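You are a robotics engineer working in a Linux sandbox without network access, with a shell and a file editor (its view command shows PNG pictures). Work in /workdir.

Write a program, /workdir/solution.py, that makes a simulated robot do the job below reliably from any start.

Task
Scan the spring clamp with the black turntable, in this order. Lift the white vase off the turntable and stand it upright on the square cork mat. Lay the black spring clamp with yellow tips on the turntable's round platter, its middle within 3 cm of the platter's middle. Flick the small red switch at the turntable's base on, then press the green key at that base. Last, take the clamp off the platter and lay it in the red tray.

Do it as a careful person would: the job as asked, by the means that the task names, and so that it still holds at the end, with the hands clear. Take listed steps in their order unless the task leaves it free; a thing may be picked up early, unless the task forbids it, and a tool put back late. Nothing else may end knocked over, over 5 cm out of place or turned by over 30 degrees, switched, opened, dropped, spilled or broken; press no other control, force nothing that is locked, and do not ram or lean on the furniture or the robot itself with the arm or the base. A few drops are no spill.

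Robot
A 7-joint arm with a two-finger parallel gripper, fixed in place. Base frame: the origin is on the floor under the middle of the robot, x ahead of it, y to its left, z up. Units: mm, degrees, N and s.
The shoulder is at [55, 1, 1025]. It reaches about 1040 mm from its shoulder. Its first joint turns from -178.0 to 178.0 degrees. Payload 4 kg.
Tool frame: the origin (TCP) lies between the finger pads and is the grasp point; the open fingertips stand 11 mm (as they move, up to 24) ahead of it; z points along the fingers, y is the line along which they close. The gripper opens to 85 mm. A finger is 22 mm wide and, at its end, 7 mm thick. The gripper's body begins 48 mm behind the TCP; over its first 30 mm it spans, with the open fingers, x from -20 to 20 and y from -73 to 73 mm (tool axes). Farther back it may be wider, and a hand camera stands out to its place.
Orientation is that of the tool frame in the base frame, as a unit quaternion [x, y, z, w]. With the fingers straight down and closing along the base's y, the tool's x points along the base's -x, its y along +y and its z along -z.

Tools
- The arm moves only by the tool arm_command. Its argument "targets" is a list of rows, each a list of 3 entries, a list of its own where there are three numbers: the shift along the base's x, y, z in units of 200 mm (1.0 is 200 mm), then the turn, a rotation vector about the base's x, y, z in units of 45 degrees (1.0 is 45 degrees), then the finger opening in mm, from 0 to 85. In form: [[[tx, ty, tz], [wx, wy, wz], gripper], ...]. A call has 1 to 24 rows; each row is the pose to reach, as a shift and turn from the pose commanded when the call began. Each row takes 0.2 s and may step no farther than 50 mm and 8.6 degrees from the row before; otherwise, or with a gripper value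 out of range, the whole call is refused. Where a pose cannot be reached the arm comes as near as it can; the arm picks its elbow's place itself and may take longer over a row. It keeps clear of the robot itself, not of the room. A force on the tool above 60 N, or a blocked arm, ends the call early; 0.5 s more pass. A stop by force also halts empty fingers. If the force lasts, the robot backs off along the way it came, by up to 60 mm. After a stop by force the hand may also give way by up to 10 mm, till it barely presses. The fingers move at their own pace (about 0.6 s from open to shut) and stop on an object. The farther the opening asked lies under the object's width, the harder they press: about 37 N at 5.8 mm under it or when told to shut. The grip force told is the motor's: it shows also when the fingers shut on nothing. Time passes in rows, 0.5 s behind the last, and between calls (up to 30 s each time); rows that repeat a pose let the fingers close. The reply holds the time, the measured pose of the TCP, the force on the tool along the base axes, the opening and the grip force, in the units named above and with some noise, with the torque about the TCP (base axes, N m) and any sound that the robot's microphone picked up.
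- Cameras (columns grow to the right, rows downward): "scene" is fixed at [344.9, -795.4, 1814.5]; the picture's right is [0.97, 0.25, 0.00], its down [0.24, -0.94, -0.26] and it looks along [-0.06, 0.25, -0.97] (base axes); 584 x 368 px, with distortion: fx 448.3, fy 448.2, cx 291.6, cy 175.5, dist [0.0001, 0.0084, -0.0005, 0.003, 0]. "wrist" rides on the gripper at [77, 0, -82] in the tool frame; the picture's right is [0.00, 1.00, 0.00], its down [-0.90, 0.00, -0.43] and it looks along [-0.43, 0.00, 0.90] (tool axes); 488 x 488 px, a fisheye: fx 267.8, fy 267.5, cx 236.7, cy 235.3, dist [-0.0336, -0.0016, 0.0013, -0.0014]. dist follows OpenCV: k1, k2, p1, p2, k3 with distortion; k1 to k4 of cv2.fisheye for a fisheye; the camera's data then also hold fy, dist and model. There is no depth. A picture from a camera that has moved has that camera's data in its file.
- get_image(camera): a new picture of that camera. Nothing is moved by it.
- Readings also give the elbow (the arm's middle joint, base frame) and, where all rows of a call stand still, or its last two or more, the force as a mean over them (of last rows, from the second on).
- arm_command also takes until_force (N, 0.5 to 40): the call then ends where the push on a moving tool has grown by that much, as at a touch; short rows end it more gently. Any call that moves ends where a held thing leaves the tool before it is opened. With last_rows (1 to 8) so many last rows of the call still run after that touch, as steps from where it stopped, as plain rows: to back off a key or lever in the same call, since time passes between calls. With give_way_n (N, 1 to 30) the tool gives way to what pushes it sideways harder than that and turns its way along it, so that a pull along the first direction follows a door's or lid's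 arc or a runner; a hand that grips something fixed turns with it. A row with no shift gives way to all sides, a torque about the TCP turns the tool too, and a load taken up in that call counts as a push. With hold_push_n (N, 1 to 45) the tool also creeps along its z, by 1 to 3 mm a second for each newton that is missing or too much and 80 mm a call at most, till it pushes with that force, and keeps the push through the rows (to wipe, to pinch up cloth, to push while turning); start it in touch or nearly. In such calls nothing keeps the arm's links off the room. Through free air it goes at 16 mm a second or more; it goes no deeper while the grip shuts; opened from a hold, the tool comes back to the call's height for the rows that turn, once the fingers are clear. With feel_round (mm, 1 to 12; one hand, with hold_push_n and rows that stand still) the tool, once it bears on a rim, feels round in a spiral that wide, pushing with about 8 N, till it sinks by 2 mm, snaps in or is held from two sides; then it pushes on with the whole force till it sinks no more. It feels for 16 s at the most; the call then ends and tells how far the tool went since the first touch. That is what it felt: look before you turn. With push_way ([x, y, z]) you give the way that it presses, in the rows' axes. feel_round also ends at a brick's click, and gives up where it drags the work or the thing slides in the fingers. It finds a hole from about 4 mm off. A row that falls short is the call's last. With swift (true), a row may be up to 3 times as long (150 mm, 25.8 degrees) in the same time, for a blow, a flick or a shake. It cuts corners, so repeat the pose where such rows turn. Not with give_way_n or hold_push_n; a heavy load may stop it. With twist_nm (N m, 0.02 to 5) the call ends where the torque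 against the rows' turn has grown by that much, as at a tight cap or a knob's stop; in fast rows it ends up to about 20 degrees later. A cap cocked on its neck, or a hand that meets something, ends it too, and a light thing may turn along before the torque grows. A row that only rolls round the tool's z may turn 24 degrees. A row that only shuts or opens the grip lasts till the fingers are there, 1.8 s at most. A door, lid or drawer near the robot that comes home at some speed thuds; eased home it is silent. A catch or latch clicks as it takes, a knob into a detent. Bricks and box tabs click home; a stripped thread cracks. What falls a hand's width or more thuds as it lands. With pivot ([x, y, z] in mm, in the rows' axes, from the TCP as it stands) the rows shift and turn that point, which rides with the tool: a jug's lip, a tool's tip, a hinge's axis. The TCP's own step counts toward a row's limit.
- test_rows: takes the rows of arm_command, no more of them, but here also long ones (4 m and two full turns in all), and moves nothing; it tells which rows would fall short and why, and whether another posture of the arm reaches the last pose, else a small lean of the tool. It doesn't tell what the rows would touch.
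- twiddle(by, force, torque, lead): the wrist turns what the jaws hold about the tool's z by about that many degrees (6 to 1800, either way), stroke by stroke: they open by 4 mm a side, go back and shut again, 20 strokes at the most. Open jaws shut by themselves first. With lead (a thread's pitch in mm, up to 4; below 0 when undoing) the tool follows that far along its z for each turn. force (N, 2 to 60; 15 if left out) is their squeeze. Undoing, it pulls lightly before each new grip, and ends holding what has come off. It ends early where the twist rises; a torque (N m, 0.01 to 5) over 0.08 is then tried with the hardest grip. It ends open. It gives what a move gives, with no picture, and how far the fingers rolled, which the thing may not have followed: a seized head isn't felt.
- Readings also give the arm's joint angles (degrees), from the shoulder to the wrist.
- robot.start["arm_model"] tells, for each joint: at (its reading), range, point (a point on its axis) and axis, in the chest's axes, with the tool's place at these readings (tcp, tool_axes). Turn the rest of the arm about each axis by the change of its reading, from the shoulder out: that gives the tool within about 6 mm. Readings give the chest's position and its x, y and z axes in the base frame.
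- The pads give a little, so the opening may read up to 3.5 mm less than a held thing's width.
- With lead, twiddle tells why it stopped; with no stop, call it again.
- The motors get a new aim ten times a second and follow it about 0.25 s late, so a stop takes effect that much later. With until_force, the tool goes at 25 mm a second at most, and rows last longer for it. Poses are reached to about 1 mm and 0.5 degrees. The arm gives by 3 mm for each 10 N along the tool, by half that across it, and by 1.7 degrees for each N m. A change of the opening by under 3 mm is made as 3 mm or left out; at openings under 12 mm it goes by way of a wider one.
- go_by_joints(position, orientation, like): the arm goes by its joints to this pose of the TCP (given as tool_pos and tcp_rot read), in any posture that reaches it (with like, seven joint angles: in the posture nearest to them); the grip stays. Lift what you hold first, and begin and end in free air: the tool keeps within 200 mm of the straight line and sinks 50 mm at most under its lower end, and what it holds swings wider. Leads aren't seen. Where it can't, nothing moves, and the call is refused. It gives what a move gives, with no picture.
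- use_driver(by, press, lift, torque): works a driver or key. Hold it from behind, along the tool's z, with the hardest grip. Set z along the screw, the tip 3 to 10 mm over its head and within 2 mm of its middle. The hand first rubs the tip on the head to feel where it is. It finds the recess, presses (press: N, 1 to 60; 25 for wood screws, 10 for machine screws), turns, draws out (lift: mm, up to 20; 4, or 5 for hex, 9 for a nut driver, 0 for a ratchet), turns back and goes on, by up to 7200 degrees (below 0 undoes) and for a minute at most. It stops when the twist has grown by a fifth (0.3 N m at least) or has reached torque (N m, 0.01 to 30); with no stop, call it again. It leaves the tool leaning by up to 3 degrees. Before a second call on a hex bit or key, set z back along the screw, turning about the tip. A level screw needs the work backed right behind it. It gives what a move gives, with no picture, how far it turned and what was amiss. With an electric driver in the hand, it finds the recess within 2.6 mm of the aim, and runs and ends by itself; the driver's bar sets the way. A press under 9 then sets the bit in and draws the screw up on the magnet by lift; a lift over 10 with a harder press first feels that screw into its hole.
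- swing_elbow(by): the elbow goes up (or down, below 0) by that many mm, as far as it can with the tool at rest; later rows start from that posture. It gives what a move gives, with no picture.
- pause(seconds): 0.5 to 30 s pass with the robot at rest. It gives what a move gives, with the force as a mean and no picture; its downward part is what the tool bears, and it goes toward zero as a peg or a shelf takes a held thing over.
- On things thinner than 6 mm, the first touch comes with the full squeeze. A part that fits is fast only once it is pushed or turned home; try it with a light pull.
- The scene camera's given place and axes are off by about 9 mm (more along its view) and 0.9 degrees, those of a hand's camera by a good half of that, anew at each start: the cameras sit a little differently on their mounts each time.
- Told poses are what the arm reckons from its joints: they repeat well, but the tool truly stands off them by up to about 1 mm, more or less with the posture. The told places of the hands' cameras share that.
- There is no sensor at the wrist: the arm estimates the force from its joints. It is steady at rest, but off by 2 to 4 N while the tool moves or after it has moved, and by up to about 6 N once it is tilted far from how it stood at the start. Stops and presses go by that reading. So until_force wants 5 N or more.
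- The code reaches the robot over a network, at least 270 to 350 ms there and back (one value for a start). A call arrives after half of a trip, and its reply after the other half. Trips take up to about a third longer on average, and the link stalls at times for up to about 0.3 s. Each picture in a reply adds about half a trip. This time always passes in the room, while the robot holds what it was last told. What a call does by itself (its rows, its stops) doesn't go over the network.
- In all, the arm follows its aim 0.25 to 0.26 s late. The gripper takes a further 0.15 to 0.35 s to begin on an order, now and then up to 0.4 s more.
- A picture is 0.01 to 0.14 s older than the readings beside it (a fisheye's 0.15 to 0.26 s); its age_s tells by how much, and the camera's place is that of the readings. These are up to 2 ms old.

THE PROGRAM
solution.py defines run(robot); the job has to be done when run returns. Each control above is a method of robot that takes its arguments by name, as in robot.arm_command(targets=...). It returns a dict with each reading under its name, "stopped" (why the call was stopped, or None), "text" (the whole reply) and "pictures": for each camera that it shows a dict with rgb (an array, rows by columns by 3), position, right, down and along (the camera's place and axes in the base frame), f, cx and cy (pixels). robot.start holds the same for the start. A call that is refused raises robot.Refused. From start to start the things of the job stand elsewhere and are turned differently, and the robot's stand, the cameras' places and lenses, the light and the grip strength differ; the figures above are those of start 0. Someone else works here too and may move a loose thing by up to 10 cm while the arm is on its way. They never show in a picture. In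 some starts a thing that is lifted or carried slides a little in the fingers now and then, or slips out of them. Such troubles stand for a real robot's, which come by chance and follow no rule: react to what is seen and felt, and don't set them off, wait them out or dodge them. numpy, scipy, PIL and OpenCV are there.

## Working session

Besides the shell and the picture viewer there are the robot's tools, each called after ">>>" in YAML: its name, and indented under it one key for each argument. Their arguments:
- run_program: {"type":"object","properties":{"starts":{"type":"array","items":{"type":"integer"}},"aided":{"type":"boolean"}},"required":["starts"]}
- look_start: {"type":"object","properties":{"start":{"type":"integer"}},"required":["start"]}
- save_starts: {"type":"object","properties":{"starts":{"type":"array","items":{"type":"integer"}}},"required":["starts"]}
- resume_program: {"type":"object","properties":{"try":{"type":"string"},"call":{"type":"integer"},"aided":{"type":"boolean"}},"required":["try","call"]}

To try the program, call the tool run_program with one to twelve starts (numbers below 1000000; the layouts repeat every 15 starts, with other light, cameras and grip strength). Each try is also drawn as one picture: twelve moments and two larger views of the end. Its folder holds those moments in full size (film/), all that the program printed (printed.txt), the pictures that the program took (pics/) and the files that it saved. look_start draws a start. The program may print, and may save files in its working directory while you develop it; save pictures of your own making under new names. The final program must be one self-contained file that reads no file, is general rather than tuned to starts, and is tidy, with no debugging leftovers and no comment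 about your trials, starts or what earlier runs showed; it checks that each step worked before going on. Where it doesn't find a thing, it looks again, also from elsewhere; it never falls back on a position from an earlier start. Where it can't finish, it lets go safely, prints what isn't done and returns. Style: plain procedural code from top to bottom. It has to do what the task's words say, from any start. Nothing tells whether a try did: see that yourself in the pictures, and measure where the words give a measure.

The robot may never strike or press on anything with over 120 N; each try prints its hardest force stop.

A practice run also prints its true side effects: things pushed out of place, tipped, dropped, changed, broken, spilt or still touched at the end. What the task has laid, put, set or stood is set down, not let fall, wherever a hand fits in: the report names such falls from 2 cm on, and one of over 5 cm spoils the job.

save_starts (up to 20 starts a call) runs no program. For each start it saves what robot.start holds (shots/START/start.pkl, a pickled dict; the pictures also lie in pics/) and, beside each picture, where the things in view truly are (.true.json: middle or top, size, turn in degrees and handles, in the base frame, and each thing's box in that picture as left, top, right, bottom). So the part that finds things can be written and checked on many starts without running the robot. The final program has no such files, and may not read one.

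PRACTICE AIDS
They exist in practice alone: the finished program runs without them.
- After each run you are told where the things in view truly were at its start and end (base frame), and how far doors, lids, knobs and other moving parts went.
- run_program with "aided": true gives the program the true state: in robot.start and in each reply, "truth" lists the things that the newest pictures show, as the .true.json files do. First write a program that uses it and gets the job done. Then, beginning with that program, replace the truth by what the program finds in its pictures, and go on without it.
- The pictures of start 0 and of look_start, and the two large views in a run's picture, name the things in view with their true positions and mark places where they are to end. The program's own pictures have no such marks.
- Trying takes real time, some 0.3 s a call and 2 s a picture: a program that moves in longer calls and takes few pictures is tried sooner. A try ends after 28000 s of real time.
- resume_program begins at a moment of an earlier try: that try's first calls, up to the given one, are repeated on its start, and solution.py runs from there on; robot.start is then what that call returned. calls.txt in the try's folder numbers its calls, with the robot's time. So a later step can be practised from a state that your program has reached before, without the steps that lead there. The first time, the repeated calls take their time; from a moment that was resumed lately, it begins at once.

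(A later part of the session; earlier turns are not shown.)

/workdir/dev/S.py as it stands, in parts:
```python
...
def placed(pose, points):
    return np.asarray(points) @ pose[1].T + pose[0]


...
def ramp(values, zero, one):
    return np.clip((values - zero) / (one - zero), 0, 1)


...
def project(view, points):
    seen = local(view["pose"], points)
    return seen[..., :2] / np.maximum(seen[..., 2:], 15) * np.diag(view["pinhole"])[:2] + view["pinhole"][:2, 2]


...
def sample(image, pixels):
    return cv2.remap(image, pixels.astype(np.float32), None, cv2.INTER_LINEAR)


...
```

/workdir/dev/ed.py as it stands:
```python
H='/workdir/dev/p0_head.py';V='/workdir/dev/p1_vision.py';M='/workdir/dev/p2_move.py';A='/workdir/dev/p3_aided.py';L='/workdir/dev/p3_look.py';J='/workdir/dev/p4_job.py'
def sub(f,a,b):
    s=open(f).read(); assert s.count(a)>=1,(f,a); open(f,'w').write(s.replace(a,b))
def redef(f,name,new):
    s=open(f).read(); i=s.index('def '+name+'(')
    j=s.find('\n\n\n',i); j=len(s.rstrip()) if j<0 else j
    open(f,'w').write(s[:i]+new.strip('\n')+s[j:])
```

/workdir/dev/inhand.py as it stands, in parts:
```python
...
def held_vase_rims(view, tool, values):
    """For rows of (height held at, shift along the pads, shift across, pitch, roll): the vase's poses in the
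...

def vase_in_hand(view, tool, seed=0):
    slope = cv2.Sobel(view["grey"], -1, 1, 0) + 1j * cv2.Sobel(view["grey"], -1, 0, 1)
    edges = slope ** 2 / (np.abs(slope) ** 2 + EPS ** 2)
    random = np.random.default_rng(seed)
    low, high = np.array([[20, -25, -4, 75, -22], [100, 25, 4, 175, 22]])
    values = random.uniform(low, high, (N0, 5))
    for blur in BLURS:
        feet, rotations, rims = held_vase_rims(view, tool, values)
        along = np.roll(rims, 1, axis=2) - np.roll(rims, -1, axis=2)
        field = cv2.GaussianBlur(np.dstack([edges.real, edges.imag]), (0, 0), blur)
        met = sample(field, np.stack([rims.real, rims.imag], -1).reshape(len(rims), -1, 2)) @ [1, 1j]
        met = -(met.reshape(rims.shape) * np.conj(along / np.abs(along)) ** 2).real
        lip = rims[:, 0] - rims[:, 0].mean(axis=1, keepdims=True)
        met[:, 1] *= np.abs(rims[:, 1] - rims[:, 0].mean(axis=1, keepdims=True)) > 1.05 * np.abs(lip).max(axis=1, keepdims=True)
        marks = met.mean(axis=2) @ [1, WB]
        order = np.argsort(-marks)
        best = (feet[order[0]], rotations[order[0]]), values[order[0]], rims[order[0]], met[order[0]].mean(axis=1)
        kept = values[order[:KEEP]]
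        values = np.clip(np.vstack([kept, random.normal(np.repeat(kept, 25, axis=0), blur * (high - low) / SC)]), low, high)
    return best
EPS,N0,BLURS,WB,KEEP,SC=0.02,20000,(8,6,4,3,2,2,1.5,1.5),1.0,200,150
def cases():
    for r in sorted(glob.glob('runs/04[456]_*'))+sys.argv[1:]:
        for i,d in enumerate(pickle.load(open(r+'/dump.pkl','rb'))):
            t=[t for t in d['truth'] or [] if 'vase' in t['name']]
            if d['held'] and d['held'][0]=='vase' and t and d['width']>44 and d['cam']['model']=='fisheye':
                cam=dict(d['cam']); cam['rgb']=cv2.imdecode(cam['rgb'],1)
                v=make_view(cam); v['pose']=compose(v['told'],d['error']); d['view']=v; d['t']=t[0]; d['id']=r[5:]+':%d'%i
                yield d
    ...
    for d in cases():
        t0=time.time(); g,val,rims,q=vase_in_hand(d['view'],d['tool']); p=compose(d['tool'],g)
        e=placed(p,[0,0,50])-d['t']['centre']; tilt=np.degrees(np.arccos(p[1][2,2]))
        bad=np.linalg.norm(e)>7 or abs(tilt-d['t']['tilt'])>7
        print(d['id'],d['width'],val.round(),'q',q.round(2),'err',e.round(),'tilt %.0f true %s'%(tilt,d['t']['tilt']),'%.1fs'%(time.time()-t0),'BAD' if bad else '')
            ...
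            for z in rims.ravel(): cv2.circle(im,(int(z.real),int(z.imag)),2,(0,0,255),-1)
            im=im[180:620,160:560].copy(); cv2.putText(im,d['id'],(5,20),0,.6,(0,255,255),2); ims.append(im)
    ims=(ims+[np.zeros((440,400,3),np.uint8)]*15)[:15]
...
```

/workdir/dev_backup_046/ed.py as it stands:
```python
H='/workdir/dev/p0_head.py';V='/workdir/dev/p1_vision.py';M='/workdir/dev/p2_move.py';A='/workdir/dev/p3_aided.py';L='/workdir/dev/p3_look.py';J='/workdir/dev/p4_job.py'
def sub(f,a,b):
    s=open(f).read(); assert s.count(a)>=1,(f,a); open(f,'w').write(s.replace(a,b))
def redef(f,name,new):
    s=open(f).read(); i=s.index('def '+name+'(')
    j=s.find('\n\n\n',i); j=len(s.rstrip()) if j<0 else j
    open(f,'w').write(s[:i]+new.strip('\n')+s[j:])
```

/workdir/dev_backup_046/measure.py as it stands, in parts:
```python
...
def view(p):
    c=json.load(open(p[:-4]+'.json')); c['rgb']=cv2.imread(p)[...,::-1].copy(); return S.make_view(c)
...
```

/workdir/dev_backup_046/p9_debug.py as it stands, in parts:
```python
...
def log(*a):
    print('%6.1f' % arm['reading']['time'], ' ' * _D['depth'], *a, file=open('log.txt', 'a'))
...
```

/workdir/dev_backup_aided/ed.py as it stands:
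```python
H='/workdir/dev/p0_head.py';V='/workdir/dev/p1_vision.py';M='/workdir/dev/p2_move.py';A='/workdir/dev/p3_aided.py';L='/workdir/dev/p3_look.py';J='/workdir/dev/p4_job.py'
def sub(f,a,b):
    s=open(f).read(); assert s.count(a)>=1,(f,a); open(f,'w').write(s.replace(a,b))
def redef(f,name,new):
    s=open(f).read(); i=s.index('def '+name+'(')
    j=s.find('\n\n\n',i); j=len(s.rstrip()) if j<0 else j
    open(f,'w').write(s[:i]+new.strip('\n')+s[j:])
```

```bash
cd /workdir && python - <<'E'
import sys; sys.path.insert(0,'dev')
from ed import *
F='/workdir/dev/inhand.py'
redef(F,'vase_in_hand','''
def vase_in_hand(view, tool, width, seed=0):
    slope = cv2.Sobel(view["grey"], -1, 1, 0) + 1j * cv2.Sobel(view["grey"], -1, 0, 1)
    edges = slope ** 2 / (np.abs(slope) ** 2 + EPS ** 2)
    random = np.random.default_rng(seed)
    height = np.interp(width, (45, 65, 66.5), (100, 53, 40))
    low, high = np.array([[height - 12, -20, -4, 95, -22], [height + 12, 20, 4, 170, 22]])
    values = random.uniform(low, high, (N0, 5))
    for blur in BLURS:
        feet, rotations, rims = held_vase_rims(view, tool, values)
        along = np.roll(rims, 1, axis=2) - np.roll(rims, -1, axis=2)
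        field = cv2.GaussianBlur(np.dstack([edges.real, edges.imag]), (0, 0), blur)
        met = sample(field, np.stack([rims.real, rims.imag], -1).reshape(len(rims), -1, 2)) @ [1, 1j]
        met = -(met.reshape(rims.shape) * np.conj(along / np.abs(along)) ** 2).real
        lip, belly = np.abs(rims - rims[:, :1].mean(axis=2, keepdims=True)).transpose(1, 0, 2)
        met[:, 0] *= ramp(lip.min(axis=1) / lip.max(axis=1), 0.1, 0.45)[:, None]
        met[:, 1] *= belly > 1.05 * lip.max(axis=1, keepdims=True)
        marks = met.mean(axis=2) @ [1, WB]
        order = np.argsort(-marks)
        best = (feet[order[0]], rotations[order[0]]), values[order[0]], rims[order[0]], met[order[0]].mean(axis=1)
        kept = values[order[:KEEP]]
        values = np.clip(np.vstack([kept, random.normal(np.repeat(kept, 25, axis=0), blur * (high - low) / SC)]), low, high)
    return best


EPS,N0,BLURS,WB,KEEP,SC=0.02,30000,(6,5,4,3,3,2,2,1.5,1.5),0.8,400,120
''') if False else None
s=open(F).read()
i=s.index('def vase_in_hand'); j=s.index('def cases')
s=s[:i]+'''
def vase_in_hand(view, tool, width, seed=0):
    slope = cv2.Sobel(view["grey"], -1, 1, 0) + 1j * cv2.Sobel(view["grey"], -1, 0, 1)
    edges = slope ** 2 / (np.abs(slope) ** 2 + EPS ** 2)
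    random = np.random.default_rng(seed)
    height = np.interp(width, (45, 65, 66.5), (100, 53, 40))
    low, high = np.array([[height - 12, -20, -4, 95, -22], [height + 12, 20, 4, 170, 22]])
    values = random.uniform(low, high, (N0, 5))
    for blur in BLURS:
        feet, rotations, rims = held_vase_rims(view, tool, values)
        along = np.roll(rims, 1, axis=2) - np.roll(rims, -1, axis=2)
        field = cv2.GaussianBlur(np.dstack([edges.real, edges.imag]), (0, 0), blur)
        met = sample(field, np.stack([rims.real, rims.imag], -1).reshape(len(rims), -1, 2)) @ [1, 1j]
        met = -(met.reshape(rims.shape) * np.conj(along / np.abs(along)) ** 2).real
        lip, belly = np.abs(rims - rims[:, :1].mean(axis=2, keepdims=True)).transpose(1, 0, 2)
        met[:, 0] *= ramp(lip.min(axis=1) / lip.max(axis=1), 0.1, 0.45)[:, None]
        met[:, 1] *= belly > 1.05 * lip.max(axis=1, keepdims=True)
        marks = met.mean(axis=2) @ [1, WB]
        order = np.argsort(-marks)
        best = (feet[order[0]], rotations[order[0]]), values[order[0]], rims[order[0]], met[order[0]].mean(axis=1)
        kept = values[order[:KEEP]]
        values = np.clip(np.vstack([kept, random.normal(np.repeat(kept, 25, axis=0), blur * (high - low) / SC)]), low, high)
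    return best
EPS,N0,BLURS,WB,KEEP,SC=0.02,30000,(6,5,4,3,3,2,2,1.5,1.5),0.8,400,120
import os; exec(os.environ.get('P',''))
'''+s[j:]
s=s.replace("vase_in_hand(d['view'],d['tool'])","vase_in_hand(d['view'],d['tool'],d['width'])")
open(F,'w').write(s)
E
python dev/inhand.py > /tmp/o.txt; grep -c . /tmp/o.txt; grep BAD /tmp/o.txt
```

```text
84
044_start13:17 58.9 [ 71.  -7.   1. 145.   4.] q [0.79 0.14] err [-4. -7. -1.] tilt 7 true 14 0.9s BAD
044_start13:18 58.9 [ 69.  -1.   4. 131.   9.] q [0.85 0.29] err [-0.  8.  2.] tilt 10 true 0 0.9s BAD
044_start13:33 52.9 [ 76.  -6.   3. 120.   5.] q [0.64 0.38] err [-13.   4.  10.] tilt 16 true 26 0.9s BAD
044_start4:24 54.7 [ 78.   0.  -2. 113.  -2.] q [0.52 0.35] err [-12.  13.   3.] tilt 22 true 20 0.8s BAD
044_start4:32 52.1 [ 73.   5.  -3. 107.  -6.] q [0.64 0.25] err [-19.   9.  27.] tilt 50 true 15 0.9s BAD
044_start4:33 52.1 [ 85. -10.  -0. 145.  -1.] q [0.58 0.51] err [ 3. -1.  4.] tilt 10 true 26 0.9s BAD
045_start10:15 60.8 [ 58.   4.   4. 139.   7.] q [0.93 0.19] err [-3. -5.  1.] tilt 8 true 1 0.8s BAD
045_start10:16 60.8 [ 57.  -0.  -4. 147.  -4.] q [0.88 0.19] err [ 7. -6.  2.] tilt 12 true 1 0.9s BAD
045_start10:17 60.8 [ 57.   1.  -3. 145.  -3.] q [0.83 0.21] err [ 0. -8.  2.] tilt 11 true 1 0.9s BAD
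045_start10:71 66.8 [ 37. -15.   3. 147.   3.] q [0.86 0.  ] err [ 8. -1.  1.] tilt 12 true 0 0.9s BAD
045_start4:37 62.4 [ 71.  -3.  -1. 135.   0.] q [0.65 0.33] err [-3.  4. -5.] tilt 1 true 34 0.9s BAD
045_start4:38 62.4 [ 71.  -2.  -1. 135.   0.] q [0.6  0.35] err [-3.  4. -5.] tilt 1 true 34 0.9s BAD
045_start4:39 62.4 [ 71.  -1.  -3. 131.  -3.] q [0.62 0.31] err [-6.  2. -5.] tilt 5 true 35 0.9s BAD
045_start7:13 61.6 [ 55.  -5.   0. 151.  -2.] q [0.85 0.25] err [12. -2.  5.] tilt 15 true 0 0.9s BAD
045_start7:14 61.6 [ 55.  -2.  -0. 146.  -3.] q [0.92 0.25] err [ 9. -1.  3.] tilt 11 true 0 0.9s BAD
045_start7:15 61.6 [ 55.  -0.  -4. 144.  -9.] q [0.81 0.29] err [ 7. -4.  3.] tilt 12 true 1 0.9s BAD
045_start7:49 67.6 [ 36.   7.   4. 124.   2.] q [0.82 0.22] err [  2. -10.   1.] tilt 11 true 0 0.9s BAD
045_start7:57 49.6 [ 84.  12.   2. 119.   2.] q [0.64 0.32] err [-5. -0. -4.] tilt 17 true 0 0.9s BAD
045_start7:58 49.6 [ 85.  17.   2. 105.   2.] q [0.7 0.3] err [-15.   6.   3.] tilt 31 true 0 0.9s BAD
045_start7:59 49.6 [ 78.   3.   4. 151.   7.] q [0.68 0.38] err [  4. -22.  -2.] tilt 18 true 1 0.9s BAD
045_start7:60 49.6 [ 84.  11.   2. 123.   1.] q [0.68 0.34] err [ 1. -3. -7.] tilt 12 true 1 0.9s BAD
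045_start7:61 49.6 [ 77.   8.   3. 159.   1.] q [0.71 0.36] err [ 8. 19. -4.] tilt 24 true 1 0.9s BAD
046_start31:12 66.8 [ 40. -19.  -3. 153.  -1.] q [0.85 0.14] err [-2. 11.  2.] tilt 18 true 3 0.8s BAD
046_start34:12 67.2 [ 35.   4.   2. 127.   3.] q [0.75 0.14] err [ 1. -7.  1.] tilt 8 true 1 0.8s BAD
046_start36:14 66.8 [ 34.   3.  -3. 128.  -3.] q [0.79 0.25] err [2. 5. 1.] tilt 8 true 0 0.8s BAD
046_start38:12 67.6 [ 39. -19.  -2. 151.  -2.] q [0.88 0.  ] err [ 2. 10.  2.] tilt 16 true 0 0.8s BAD
```

View /tmp/m.png

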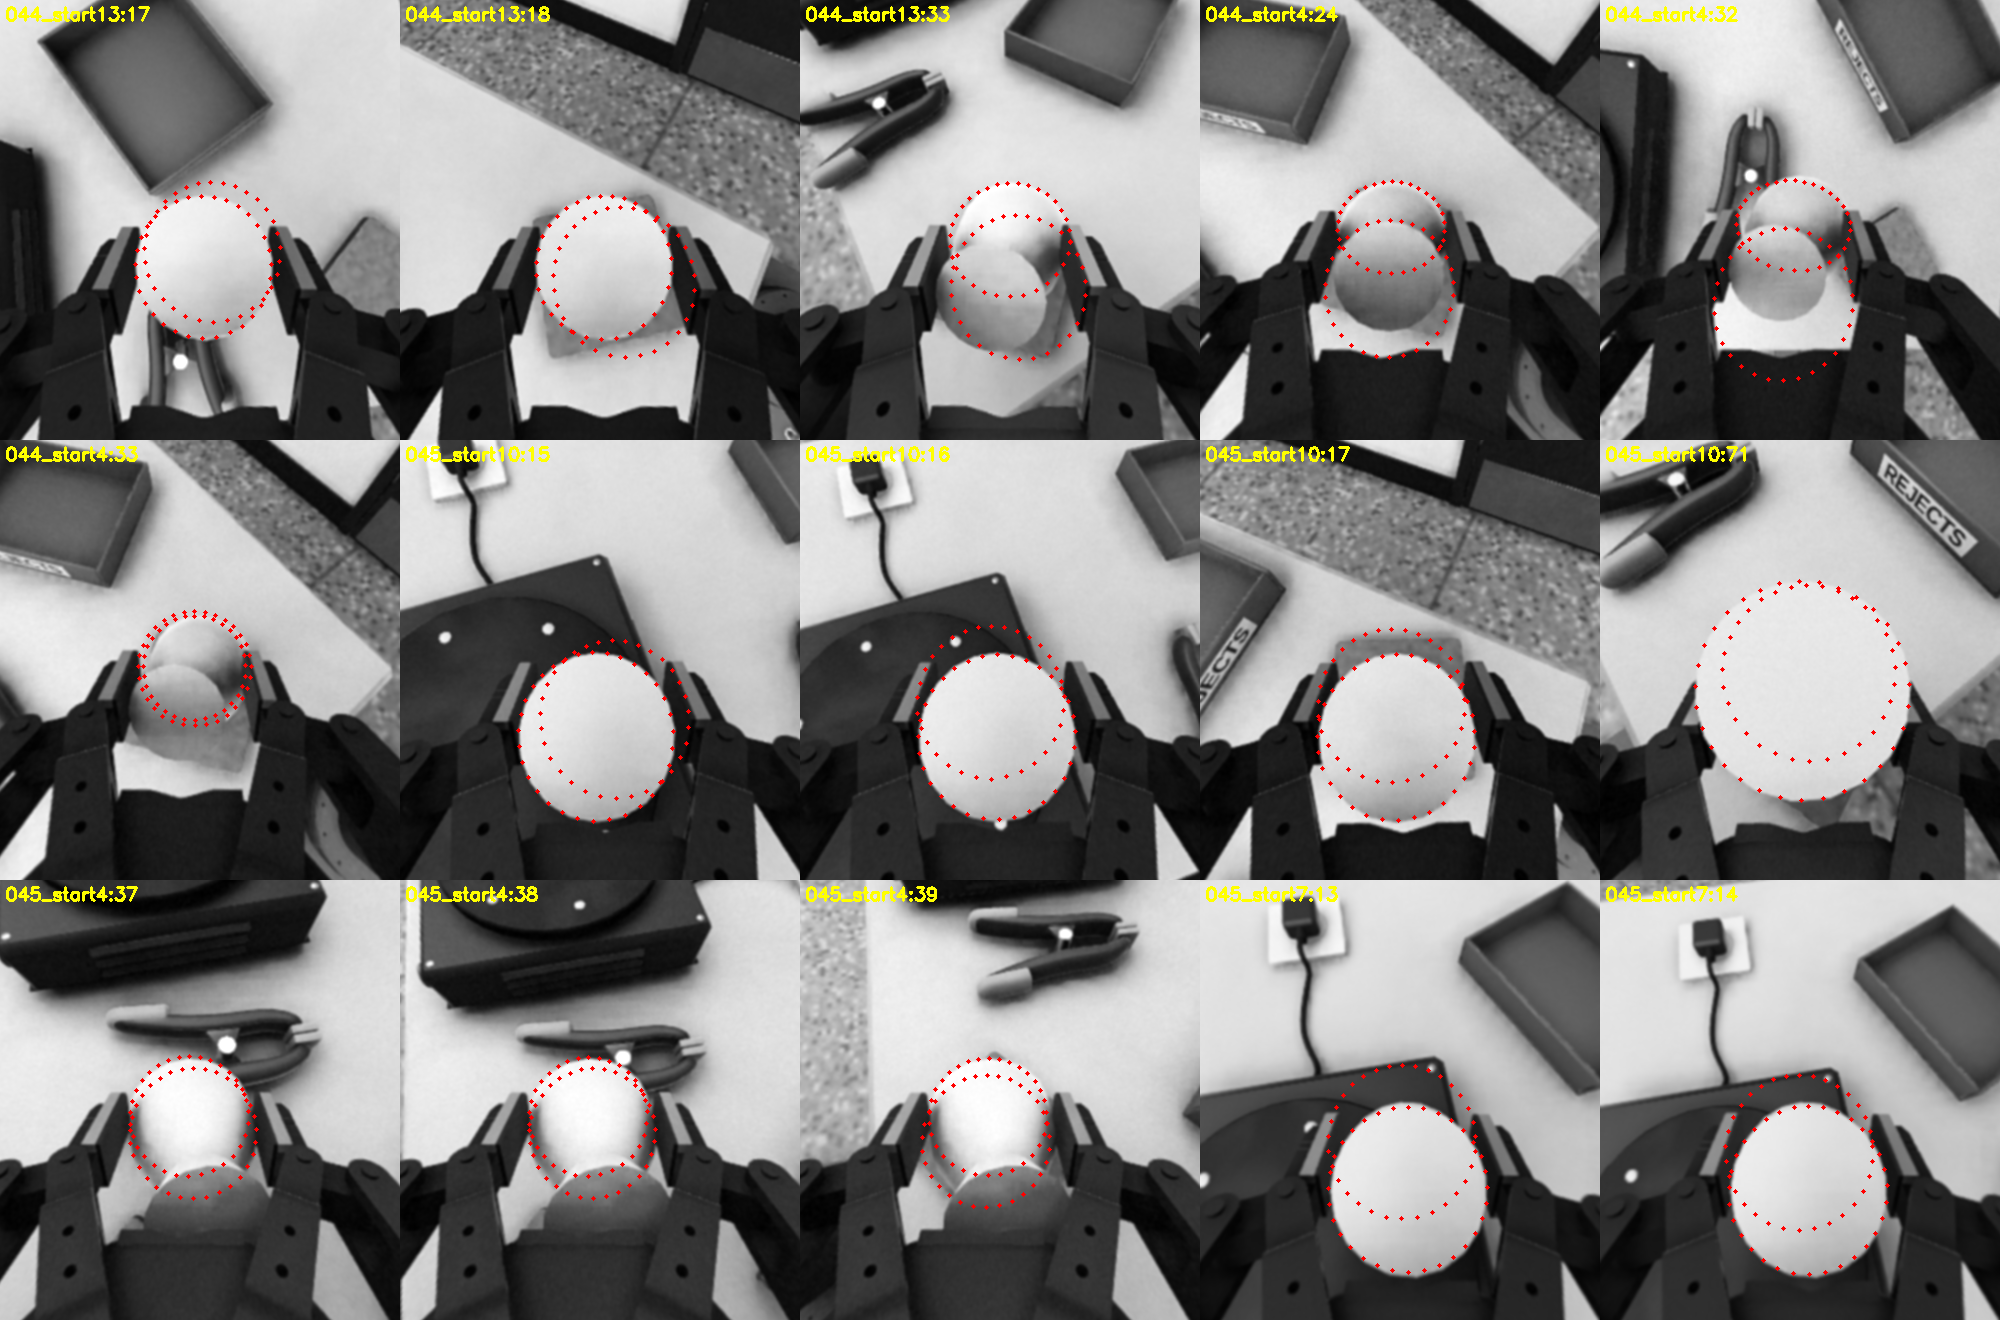

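```bash
cd /workdir && python - <<'E'
F='/workdir/dev/inhand.py'
s=open(F).read()
i=s.index('def vase_in_hand'); j=s.index('def cases')
s=s[:i]+'''
def vase_in_hand(view, tool, width, seed=0):
    shade = np.log(cv2.GaussianBlur(view["colours"]["white"], (0, 0), 0.8) + OFF)
    slope = cv2.Sobel(shade, -1, 1, 0) + 1j * cv2.Sobel(shade, -1, 0, 1)
    edges = slope ** 2 / (np.abs(slope) ** 2 + EPS ** 2)
    random = np.random.default_rng(seed)
    height = np.interp(width, (45, 65, 66.5), (100, 53, 40))
    low, high = np.array([[height - 12, -20, -4, 95, -22], [height + 12, 20, 4, 178, 22]])
    values = random.uniform(low, high, (N0, 5))
    palm = project(view, placed(tool, PALM))[1]
    for blur in BLURS:
        feet, rotations, rims = held_vase_rims(view, tool, values)
        middles = rims.mean(axis=2, keepdims=True)
        along = np.roll(rims, 1, axis=2) - np.roll(rims, -1, axis=2)
        def at(image, pixels):
            return sample(cv2.GaussianBlur(image, (0, 0), blur), np.stack([pixels.real, pixels.imag], -1).reshape(len(pixels), -1, 2)).reshape(pixels.shape)
        met = -((at(edges.real, rims) + 1j * at(edges.imag, rims)) * np.conj(along / np.abs(along)) ** 2).real
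        met = met * min(max(blur / BN, 1), 9) * ramp(at(view["colours"]["white"], 0.85 * rims + 0.15 * middles), W0, W1) - PEN
        met[:, 0] -= IN * at(np.abs(edges), 0.6 * rims[:, 0] + 0.4 * middles[:, 0])
        lip, belly = np.abs(rims - middles[:, :1]).transpose(1, 0, 2)
        met[:, 1] *= belly > 1.05 * lip.max(axis=1, keepdims=True)
        met *= rims.imag < palm
        marks = met.mean(axis=2) @ [1, WB] + ramp(lip.min(axis=1) / lip.max(axis=1), 0, 0.35) - PR * np.abs(values[:, 1]) / 20
        order = np.argsort(-marks)
        best = (feet[order[0]], rotations[order[0]]), values[order[0]], rims[order[0]], met[order[0]].mean(axis=1)
        kept = values[order[:KEEP]]
        values = np.clip(np.vstack([kept, random.normal(np.repeat(kept, 25, axis=0), blur * (high - low) / SC)]), low, high)
    return best
EPS,N0,BLURS,WB,KEEP,SC=0.03,30000,(5,4,3,3,2,2,1.5,1.5),0.8,400,120
OFF,W0,W1,PEN,IN,PR,BN,PALM=0.5,0.2,0.6,0.45,0.6,0.05,2.5,[20,0,-48]
import os; exec(os.environ.get('P',''))
'''+s[j:]
s=s.replace("bad=np.linalg.norm(e)>7 or abs(tilt-d['t']['tilt'])>7","bad=np.linalg.norm(e)>8 or abs(tilt-d['t']['tilt'])>9")
s=s.replace("im=im[180:620","y=int(project(d['view'],placed(d['tool'],PALM))[1]); cv2.line(im,(0,y),(700,y),(0,255,0)); im=im[180:620")
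open(F,'w').write(s)
E
nproc; python dev/inhand.py > /tmp/o.txt; grep -c . /tmp/o.txt; grep BAD /tmp/o.txt
```

```text
2
84
044_start13:32 52.9 [ 69.  15.  -3. 178.  16.] q [-0.14 -0.1 ] err [-9.  2. 14.] tilt 34 true 15 1.1s BAD
044_start13:33 52.9 [ 77.  -8.   2. 128.  -1.] q [-0.2   0.05] err [-6.  4.  8.] tilt 7 true 26 1.0s BAD
044_start4:14 67.2 [ 47.  -3.  -3. 177.  -4.] q [0.01 0.01] err [-12.   2. -10.] tilt 34 true 25 0.9s BAD
044_start4:23 54.7 [ 65.  19.  -2. 177.  -4.] q [0.   0.02] err [-9.  3.  8.] tilt 26 true 8 0.9s BAD
044_start4:24 54.7 [ 67.  20.  -0. 178.  -3.] q [0.   0.05] err [-8.  7.  3.] tilt 43 true 20 1.0s BAD
044_start4:26 58.1 [ 57.  13.  -4. 177. -22.] q [ 0.   -0.08] err [-7.  6. 14.] tilt 35 true 18 0.9s BAD
044_start4:32 52.1 [ 74.  17.   2. 174.  -4.] q [-0.16  0.04] err [-7.  2. 10.] tilt 18 true 15 1.0s BAD
044_start4:33 52.1 [ 72.  18.  -0. 176.   1.] q [-0.17  0.09] err [-9.  9.  9.] tilt 41 true 26 1.0s BAD
045_start10:17 60.8 [ 57.  -0.  -2. 147.  -2.] q [0.15 0.04] err [-1. -9.  2.] tilt 12 true 1 1.0s BAD
045_start10:38 58.5 [ 74.  13.   2. 177.  18.] q [-0.22  0.12] err [-10. -12. -10.] tilt 45 true 17 0.9s BAD
045_start7:57 49.6 [ 79.  16.   2. 118.  -2.] q [-0.13  0.06] err [-7.  3.  2.] tilt 18 true 0 0.9s BAD
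045_start7:58 49.6 [ 80.  17.   2. 117.  -2.] q [-0.09  0.06] err [-8.  4.  1.] tilt 19 true 0 0.9s BAD
045_start7:59 49.6 [ 81.  16.   1. 117.  -2.] q [-0.12  0.05] err [-5.  8. -0.] tilt 18 true 1 0.9s BAD
045_start7:60 49.6 [ 84.  10.   3. 129.   4.] q [-0.    0.09] err [ 5.  0. -8.] tilt 8 true 1 1.0s BAD
```

View /tmp/m.png

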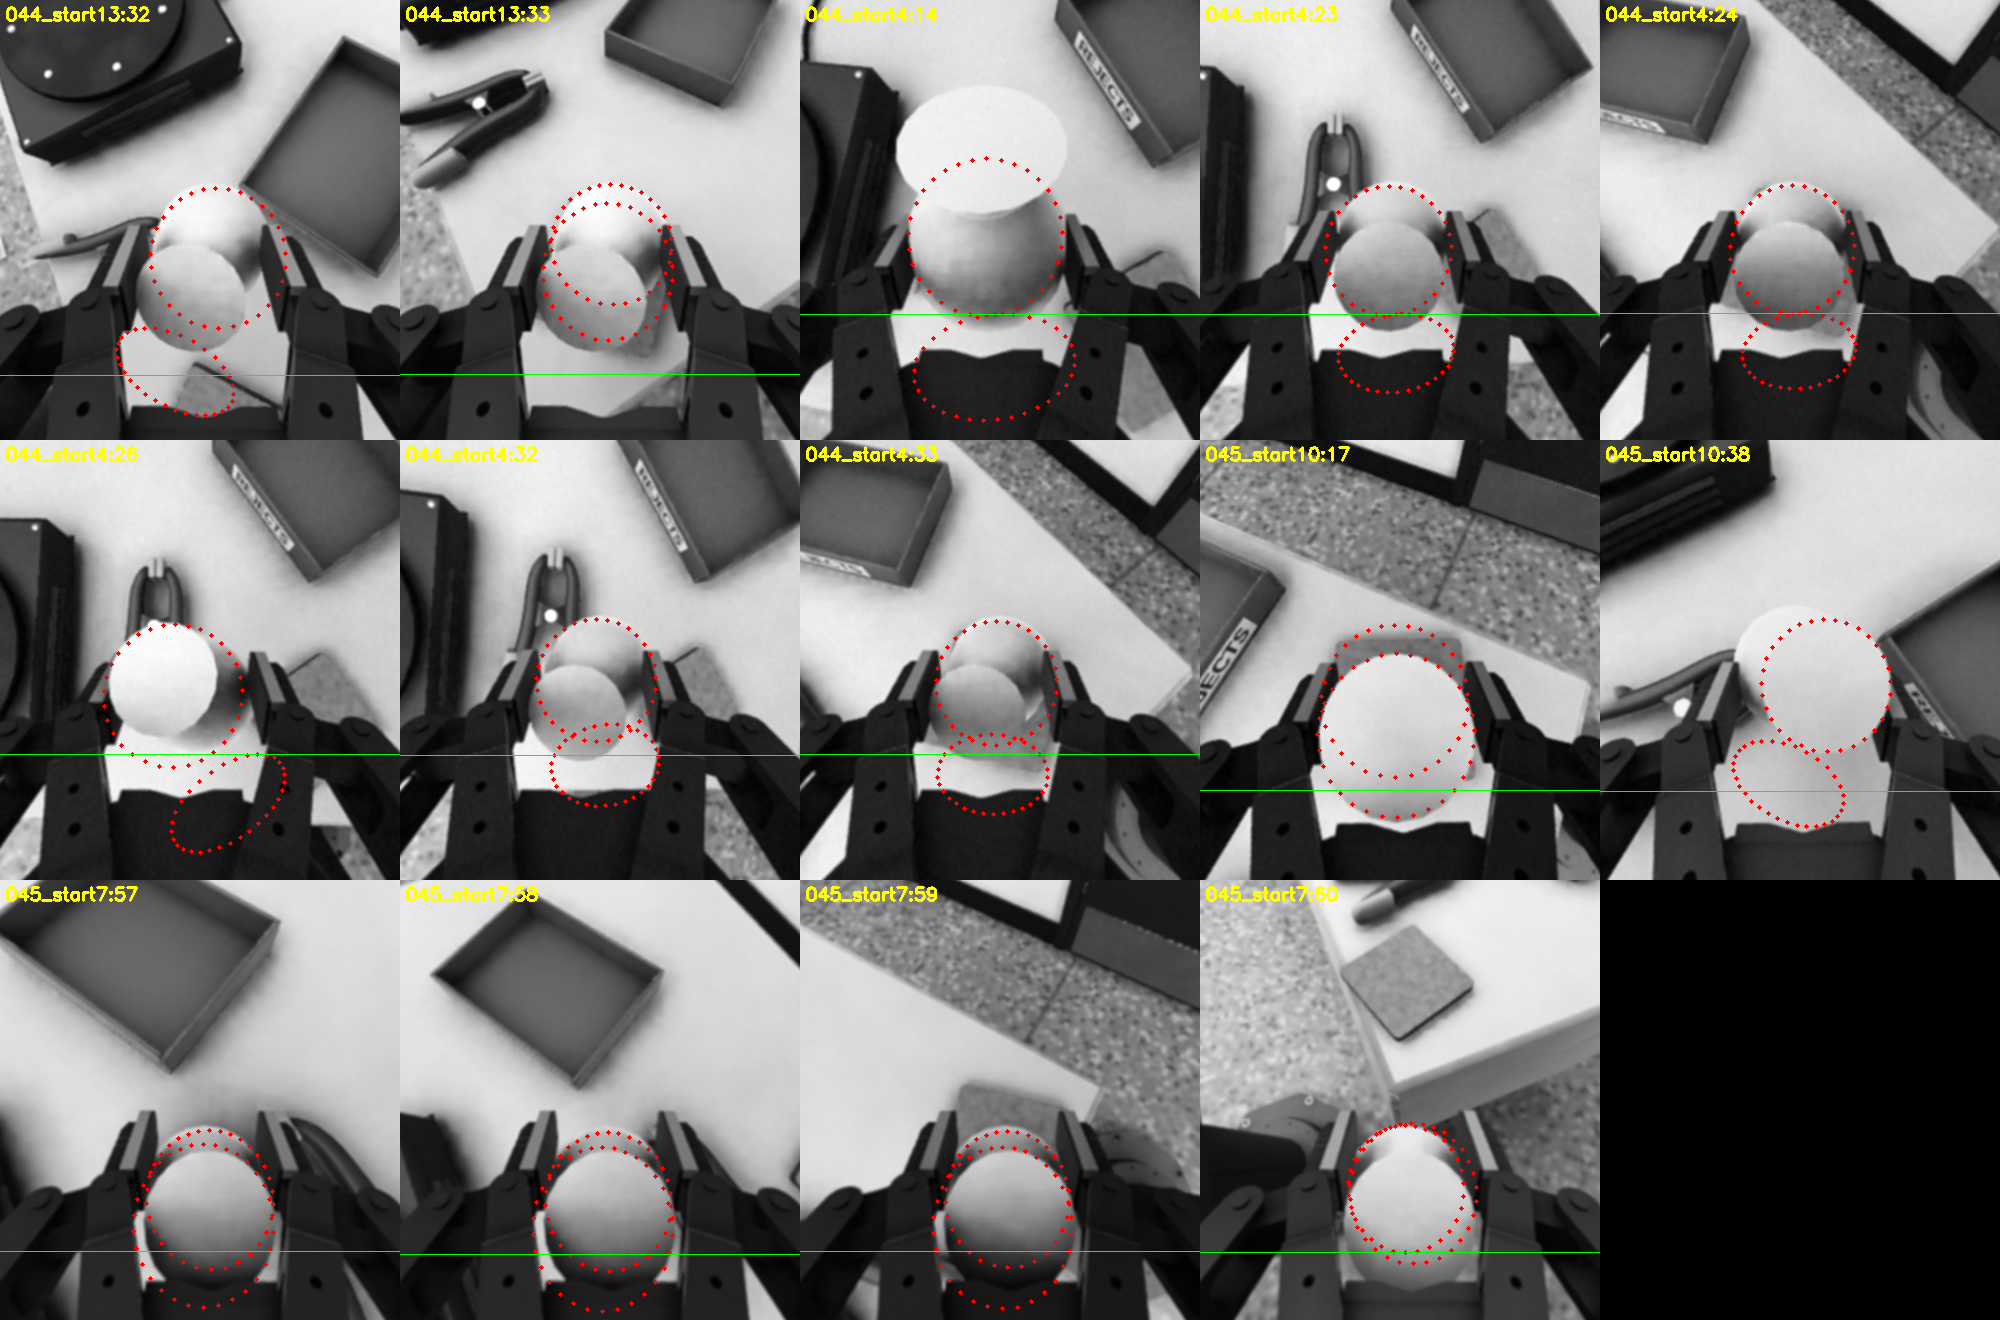

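```bash
cd /workdir && sed -i '/met \*= rims.imag < palm/d' dev/inhand.py && export OMP_NUM_THREADS=1 OPENBLAS_NUM_THREADS=1; t(){ P="$1" python dev/inhand.py | grep BAD | awk -v p="$1" '{s=s" "$1"("$(NF-4)"/"$(NF-2)")"} END{print p, NR, s}'; }; (t "IN=0.6" & t "IN=0.3" ; wait; t "IN=0;" & t "IN=0.3;EPS=0.05"; wait; t "IN=0.3;W0=-1;W1=0" & t "IN=0.3;PEN=0.3;WB=0.6"; wait; t "IN=0.3;BLURS=(5,4,3,2,2,1.5,1,1,0.7)" & t "IN=0.3;PR=0.12"; wait)
```

```text
IN=0.6 8  044_start13:33(12/26) 044_start4:33(20/26) 045_start10:71(12/0) 045_start4:37(2/34) 045_start4:38(1/34) 045_start4:39(5/35) 045_start7:59(20/1) 045_start7:60(12/1)
IN=0.3 9  044_start13:33(12/26) 044_start4:32(48/15) 044_start4:33(19/26) 045_start10:71(13/0) 045_start4:37(1/34) 045_start4:38(1/34) 045_start4:39(5/35) 045_start7:59(20/1) 045_start7:60(12/1)
IN=0; 9  044_start13:33(12/26) 044_start4:32(42/15) 044_start4:33(19/26) 045_start10:71(12/0) 045_start4:37(1/34) 045_start4:38(1/34) 045_start4:39(5/35) 045_start7:59(19/1) 045_start7:60(12/1)
IN=0.3;EPS=0.05 10  044_start13:33(12/26) 044_start4:32(41/15) 044_start4:33(19/26) 045_start10:71(14/0) 045_start4:37(1/34) 045_start4:38(1/34) 045_start4:39(5/35) 045_start7:59(20/1) 045_start7:60(12/1) 045_start7:61(13/1)
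IN=0.3;W0=-1;W1=0 13  044_start13:18(9/0) 044_start13:27(19/11) 044_start13:33(16/26) 044_start4:32(39/15) 044_start4:33(20/26) 045_start10:71(12/0) 045_start4:37(1/34) 045_start4:38(1/34) 045_start4:39(5/35) 045_start7:57(10/0) 045_start7:58(10/0) 045_start7:59(13/1) 045_start7:60(11/1)
IN=0.3;PEN=0.3;WB=0.6 10  044_start13:33(12/26) 044_start4:32(48/15) 044_start4:33(20/26) 045_start10:71(13/0) 045_start4:37(1/34) 045_start4:38(1/34) 045_start4:39(5/35) 045_start7:59(19/1) 045_start7:60(12/1) 045_start7:61(13/1)
IN=0.3;PR=0.12 8  044_start13:33(12/26) 044_start4:32(48/15) 044_start4:33(20/26) 045_start4:37(2/34) 045_start4:38(1/34) 045_start4:39(5/35) 045_start7:59(20/1) 045_start7:60(8/1)
IN=0.3;BLURS=(5,4,3,2,2,1.5,1,1,0.7) 8  044_start13:33(12/26) 044_start4:32(48/15) 044_start4:33(24/26) 045_start4:37(1/34) 045_start4:38(1/34) 045_start4:39(5/35) 045_start7:59(21/1) 045_start7:60(8/1)
```

```bash
cd /workdir && export OMP_NUM_THREADS=1 OPENBLAS_NUM_THREADS=1; sed -i 's/\[\[height - 12, -20, -4, 95, -22\], \[height + 12, 20, 4, 178, 22\]\]/[[height - DH, -20, -4, PLO, -22], [height + DH, 20, 4, 178, 22]]/; s/^import os; exec/DH,PLO,ONLY=12,95,None\nimport os; exec/; s/        t0=time.time(); g,val/        if ONLY and d["id"] not in ONLY: continue\n        t0=time.time(); g,val/; s/        if bad:/        if bad or ONLY:/' dev/inhand.py; O='ONLY="044_start13:33 044_start4:32 044_start4:33 045_start4:37 045_start4:38 045_start4:39 045_start7:59 045_start7:60".split();PALM=[20,0,-56];BLURS=(5,4,3,2,2,1.5,1,1,0.7);PR=0.1'; P="$O" python dev/inhand.py;  P="$O;PLO=148;DH=18" python dev/inhand.py
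```

```text
044_start13:33 52.9 [ 75.  -7.  -0. 125.  -6.] q [-0.1   0.09] err [-6. 10. 11.] tilt 12 true 26 1.2s BAD
044_start4:32 52.1 [ 77.  -1.  -1. 109.   1.] q [-0.22 -0.04] err [-18.   4.  20.] tilt 49 true 15 1.1s BAD
044_start4:33 52.1 [ 77.  -2.  -2. 111.  -3.] q [-0.25  0.08] err [-14.  18.  12.] tilt 24 true 26 1.1s BAD
045_start4:37 62.4 [ 71.  -3.  -1. 135.  -0.] q [-0.02  0.14] err [-3.  5. -6.] tilt 1 true 34 1.1s BAD
045_start4:38 62.4 [ 70.  -3.  -1. 136.  -0.] q [-0.05  0.14] err [-3.  4. -4.] tilt 1 true 34 1.0s BAD
045_start4:39 62.4 [ 71.  -1.  -3. 131.  -2.] q [-0.04  0.13] err [-6.  2. -5.] tilt 5 true 35 1.1s BAD
045_start7:59 49.6 [ 77.   3.  -1. 155.  -5.] q [-0.16  0.08] err [ 14. -18.  -2.] tilt 21 true 1 1.2s BAD
045_start7:60 49.6 [ 84.  10.   3. 128.   4.] q [0.07 0.16] err [ 6. -0. -8.] tilt 8 true 1 1.1s BAD
044_start13:33 52.9 [ 88.   4.  -4. 161.   7.] q [-0.07  0.16] err [1. 1. 0.] tilt 27 true 26 1.2s 
044_start4:32 52.1 [ 79.  17.   3. 174.  -4.] q [-0.33  0.12] err [-6.  2.  5.] tilt 17 true 15 1.1s BAD
044_start4:33 52.1 [ 81.  -7.  -0. 148.  -1.] q [-0.35  0.03] err [2. 0. 9.] tilt 13 true 26 1.0s BAD
045_start4:37 62.4 [ 77.  -8.  -4. 148.  -4.] q [-0.04 -0.01] err [-5. 16. -9.] tilt 13 true 34 1.0s BAD
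045_start4:38 62.4 [ 77.  -8.  -3. 148.  -1.] q [-0.05 -0.05] err [-2. 15. -9.] tilt 12 true 34 1.0s BAD
045_start4:39 62.4 [ 75.  -9.  -2. 148.  -0.] q [-0.09 -0.02] err [-2. 15. -6.] tilt 13 true 35 1.1s BAD
045_start7:59 49.6 [ 76.   3.  -1. 154.  -5.] q [-0.15  0.1 ] err [ 14. -17.  -0.] tilt 20 true 1 1.2s BAD
045_start7:60 49.6 [ 78.   3.   2. 151.   1.] q [ 0.06 -0.05] err [10. 18. -3.] tilt 16 true 1 1.1s BAD
```

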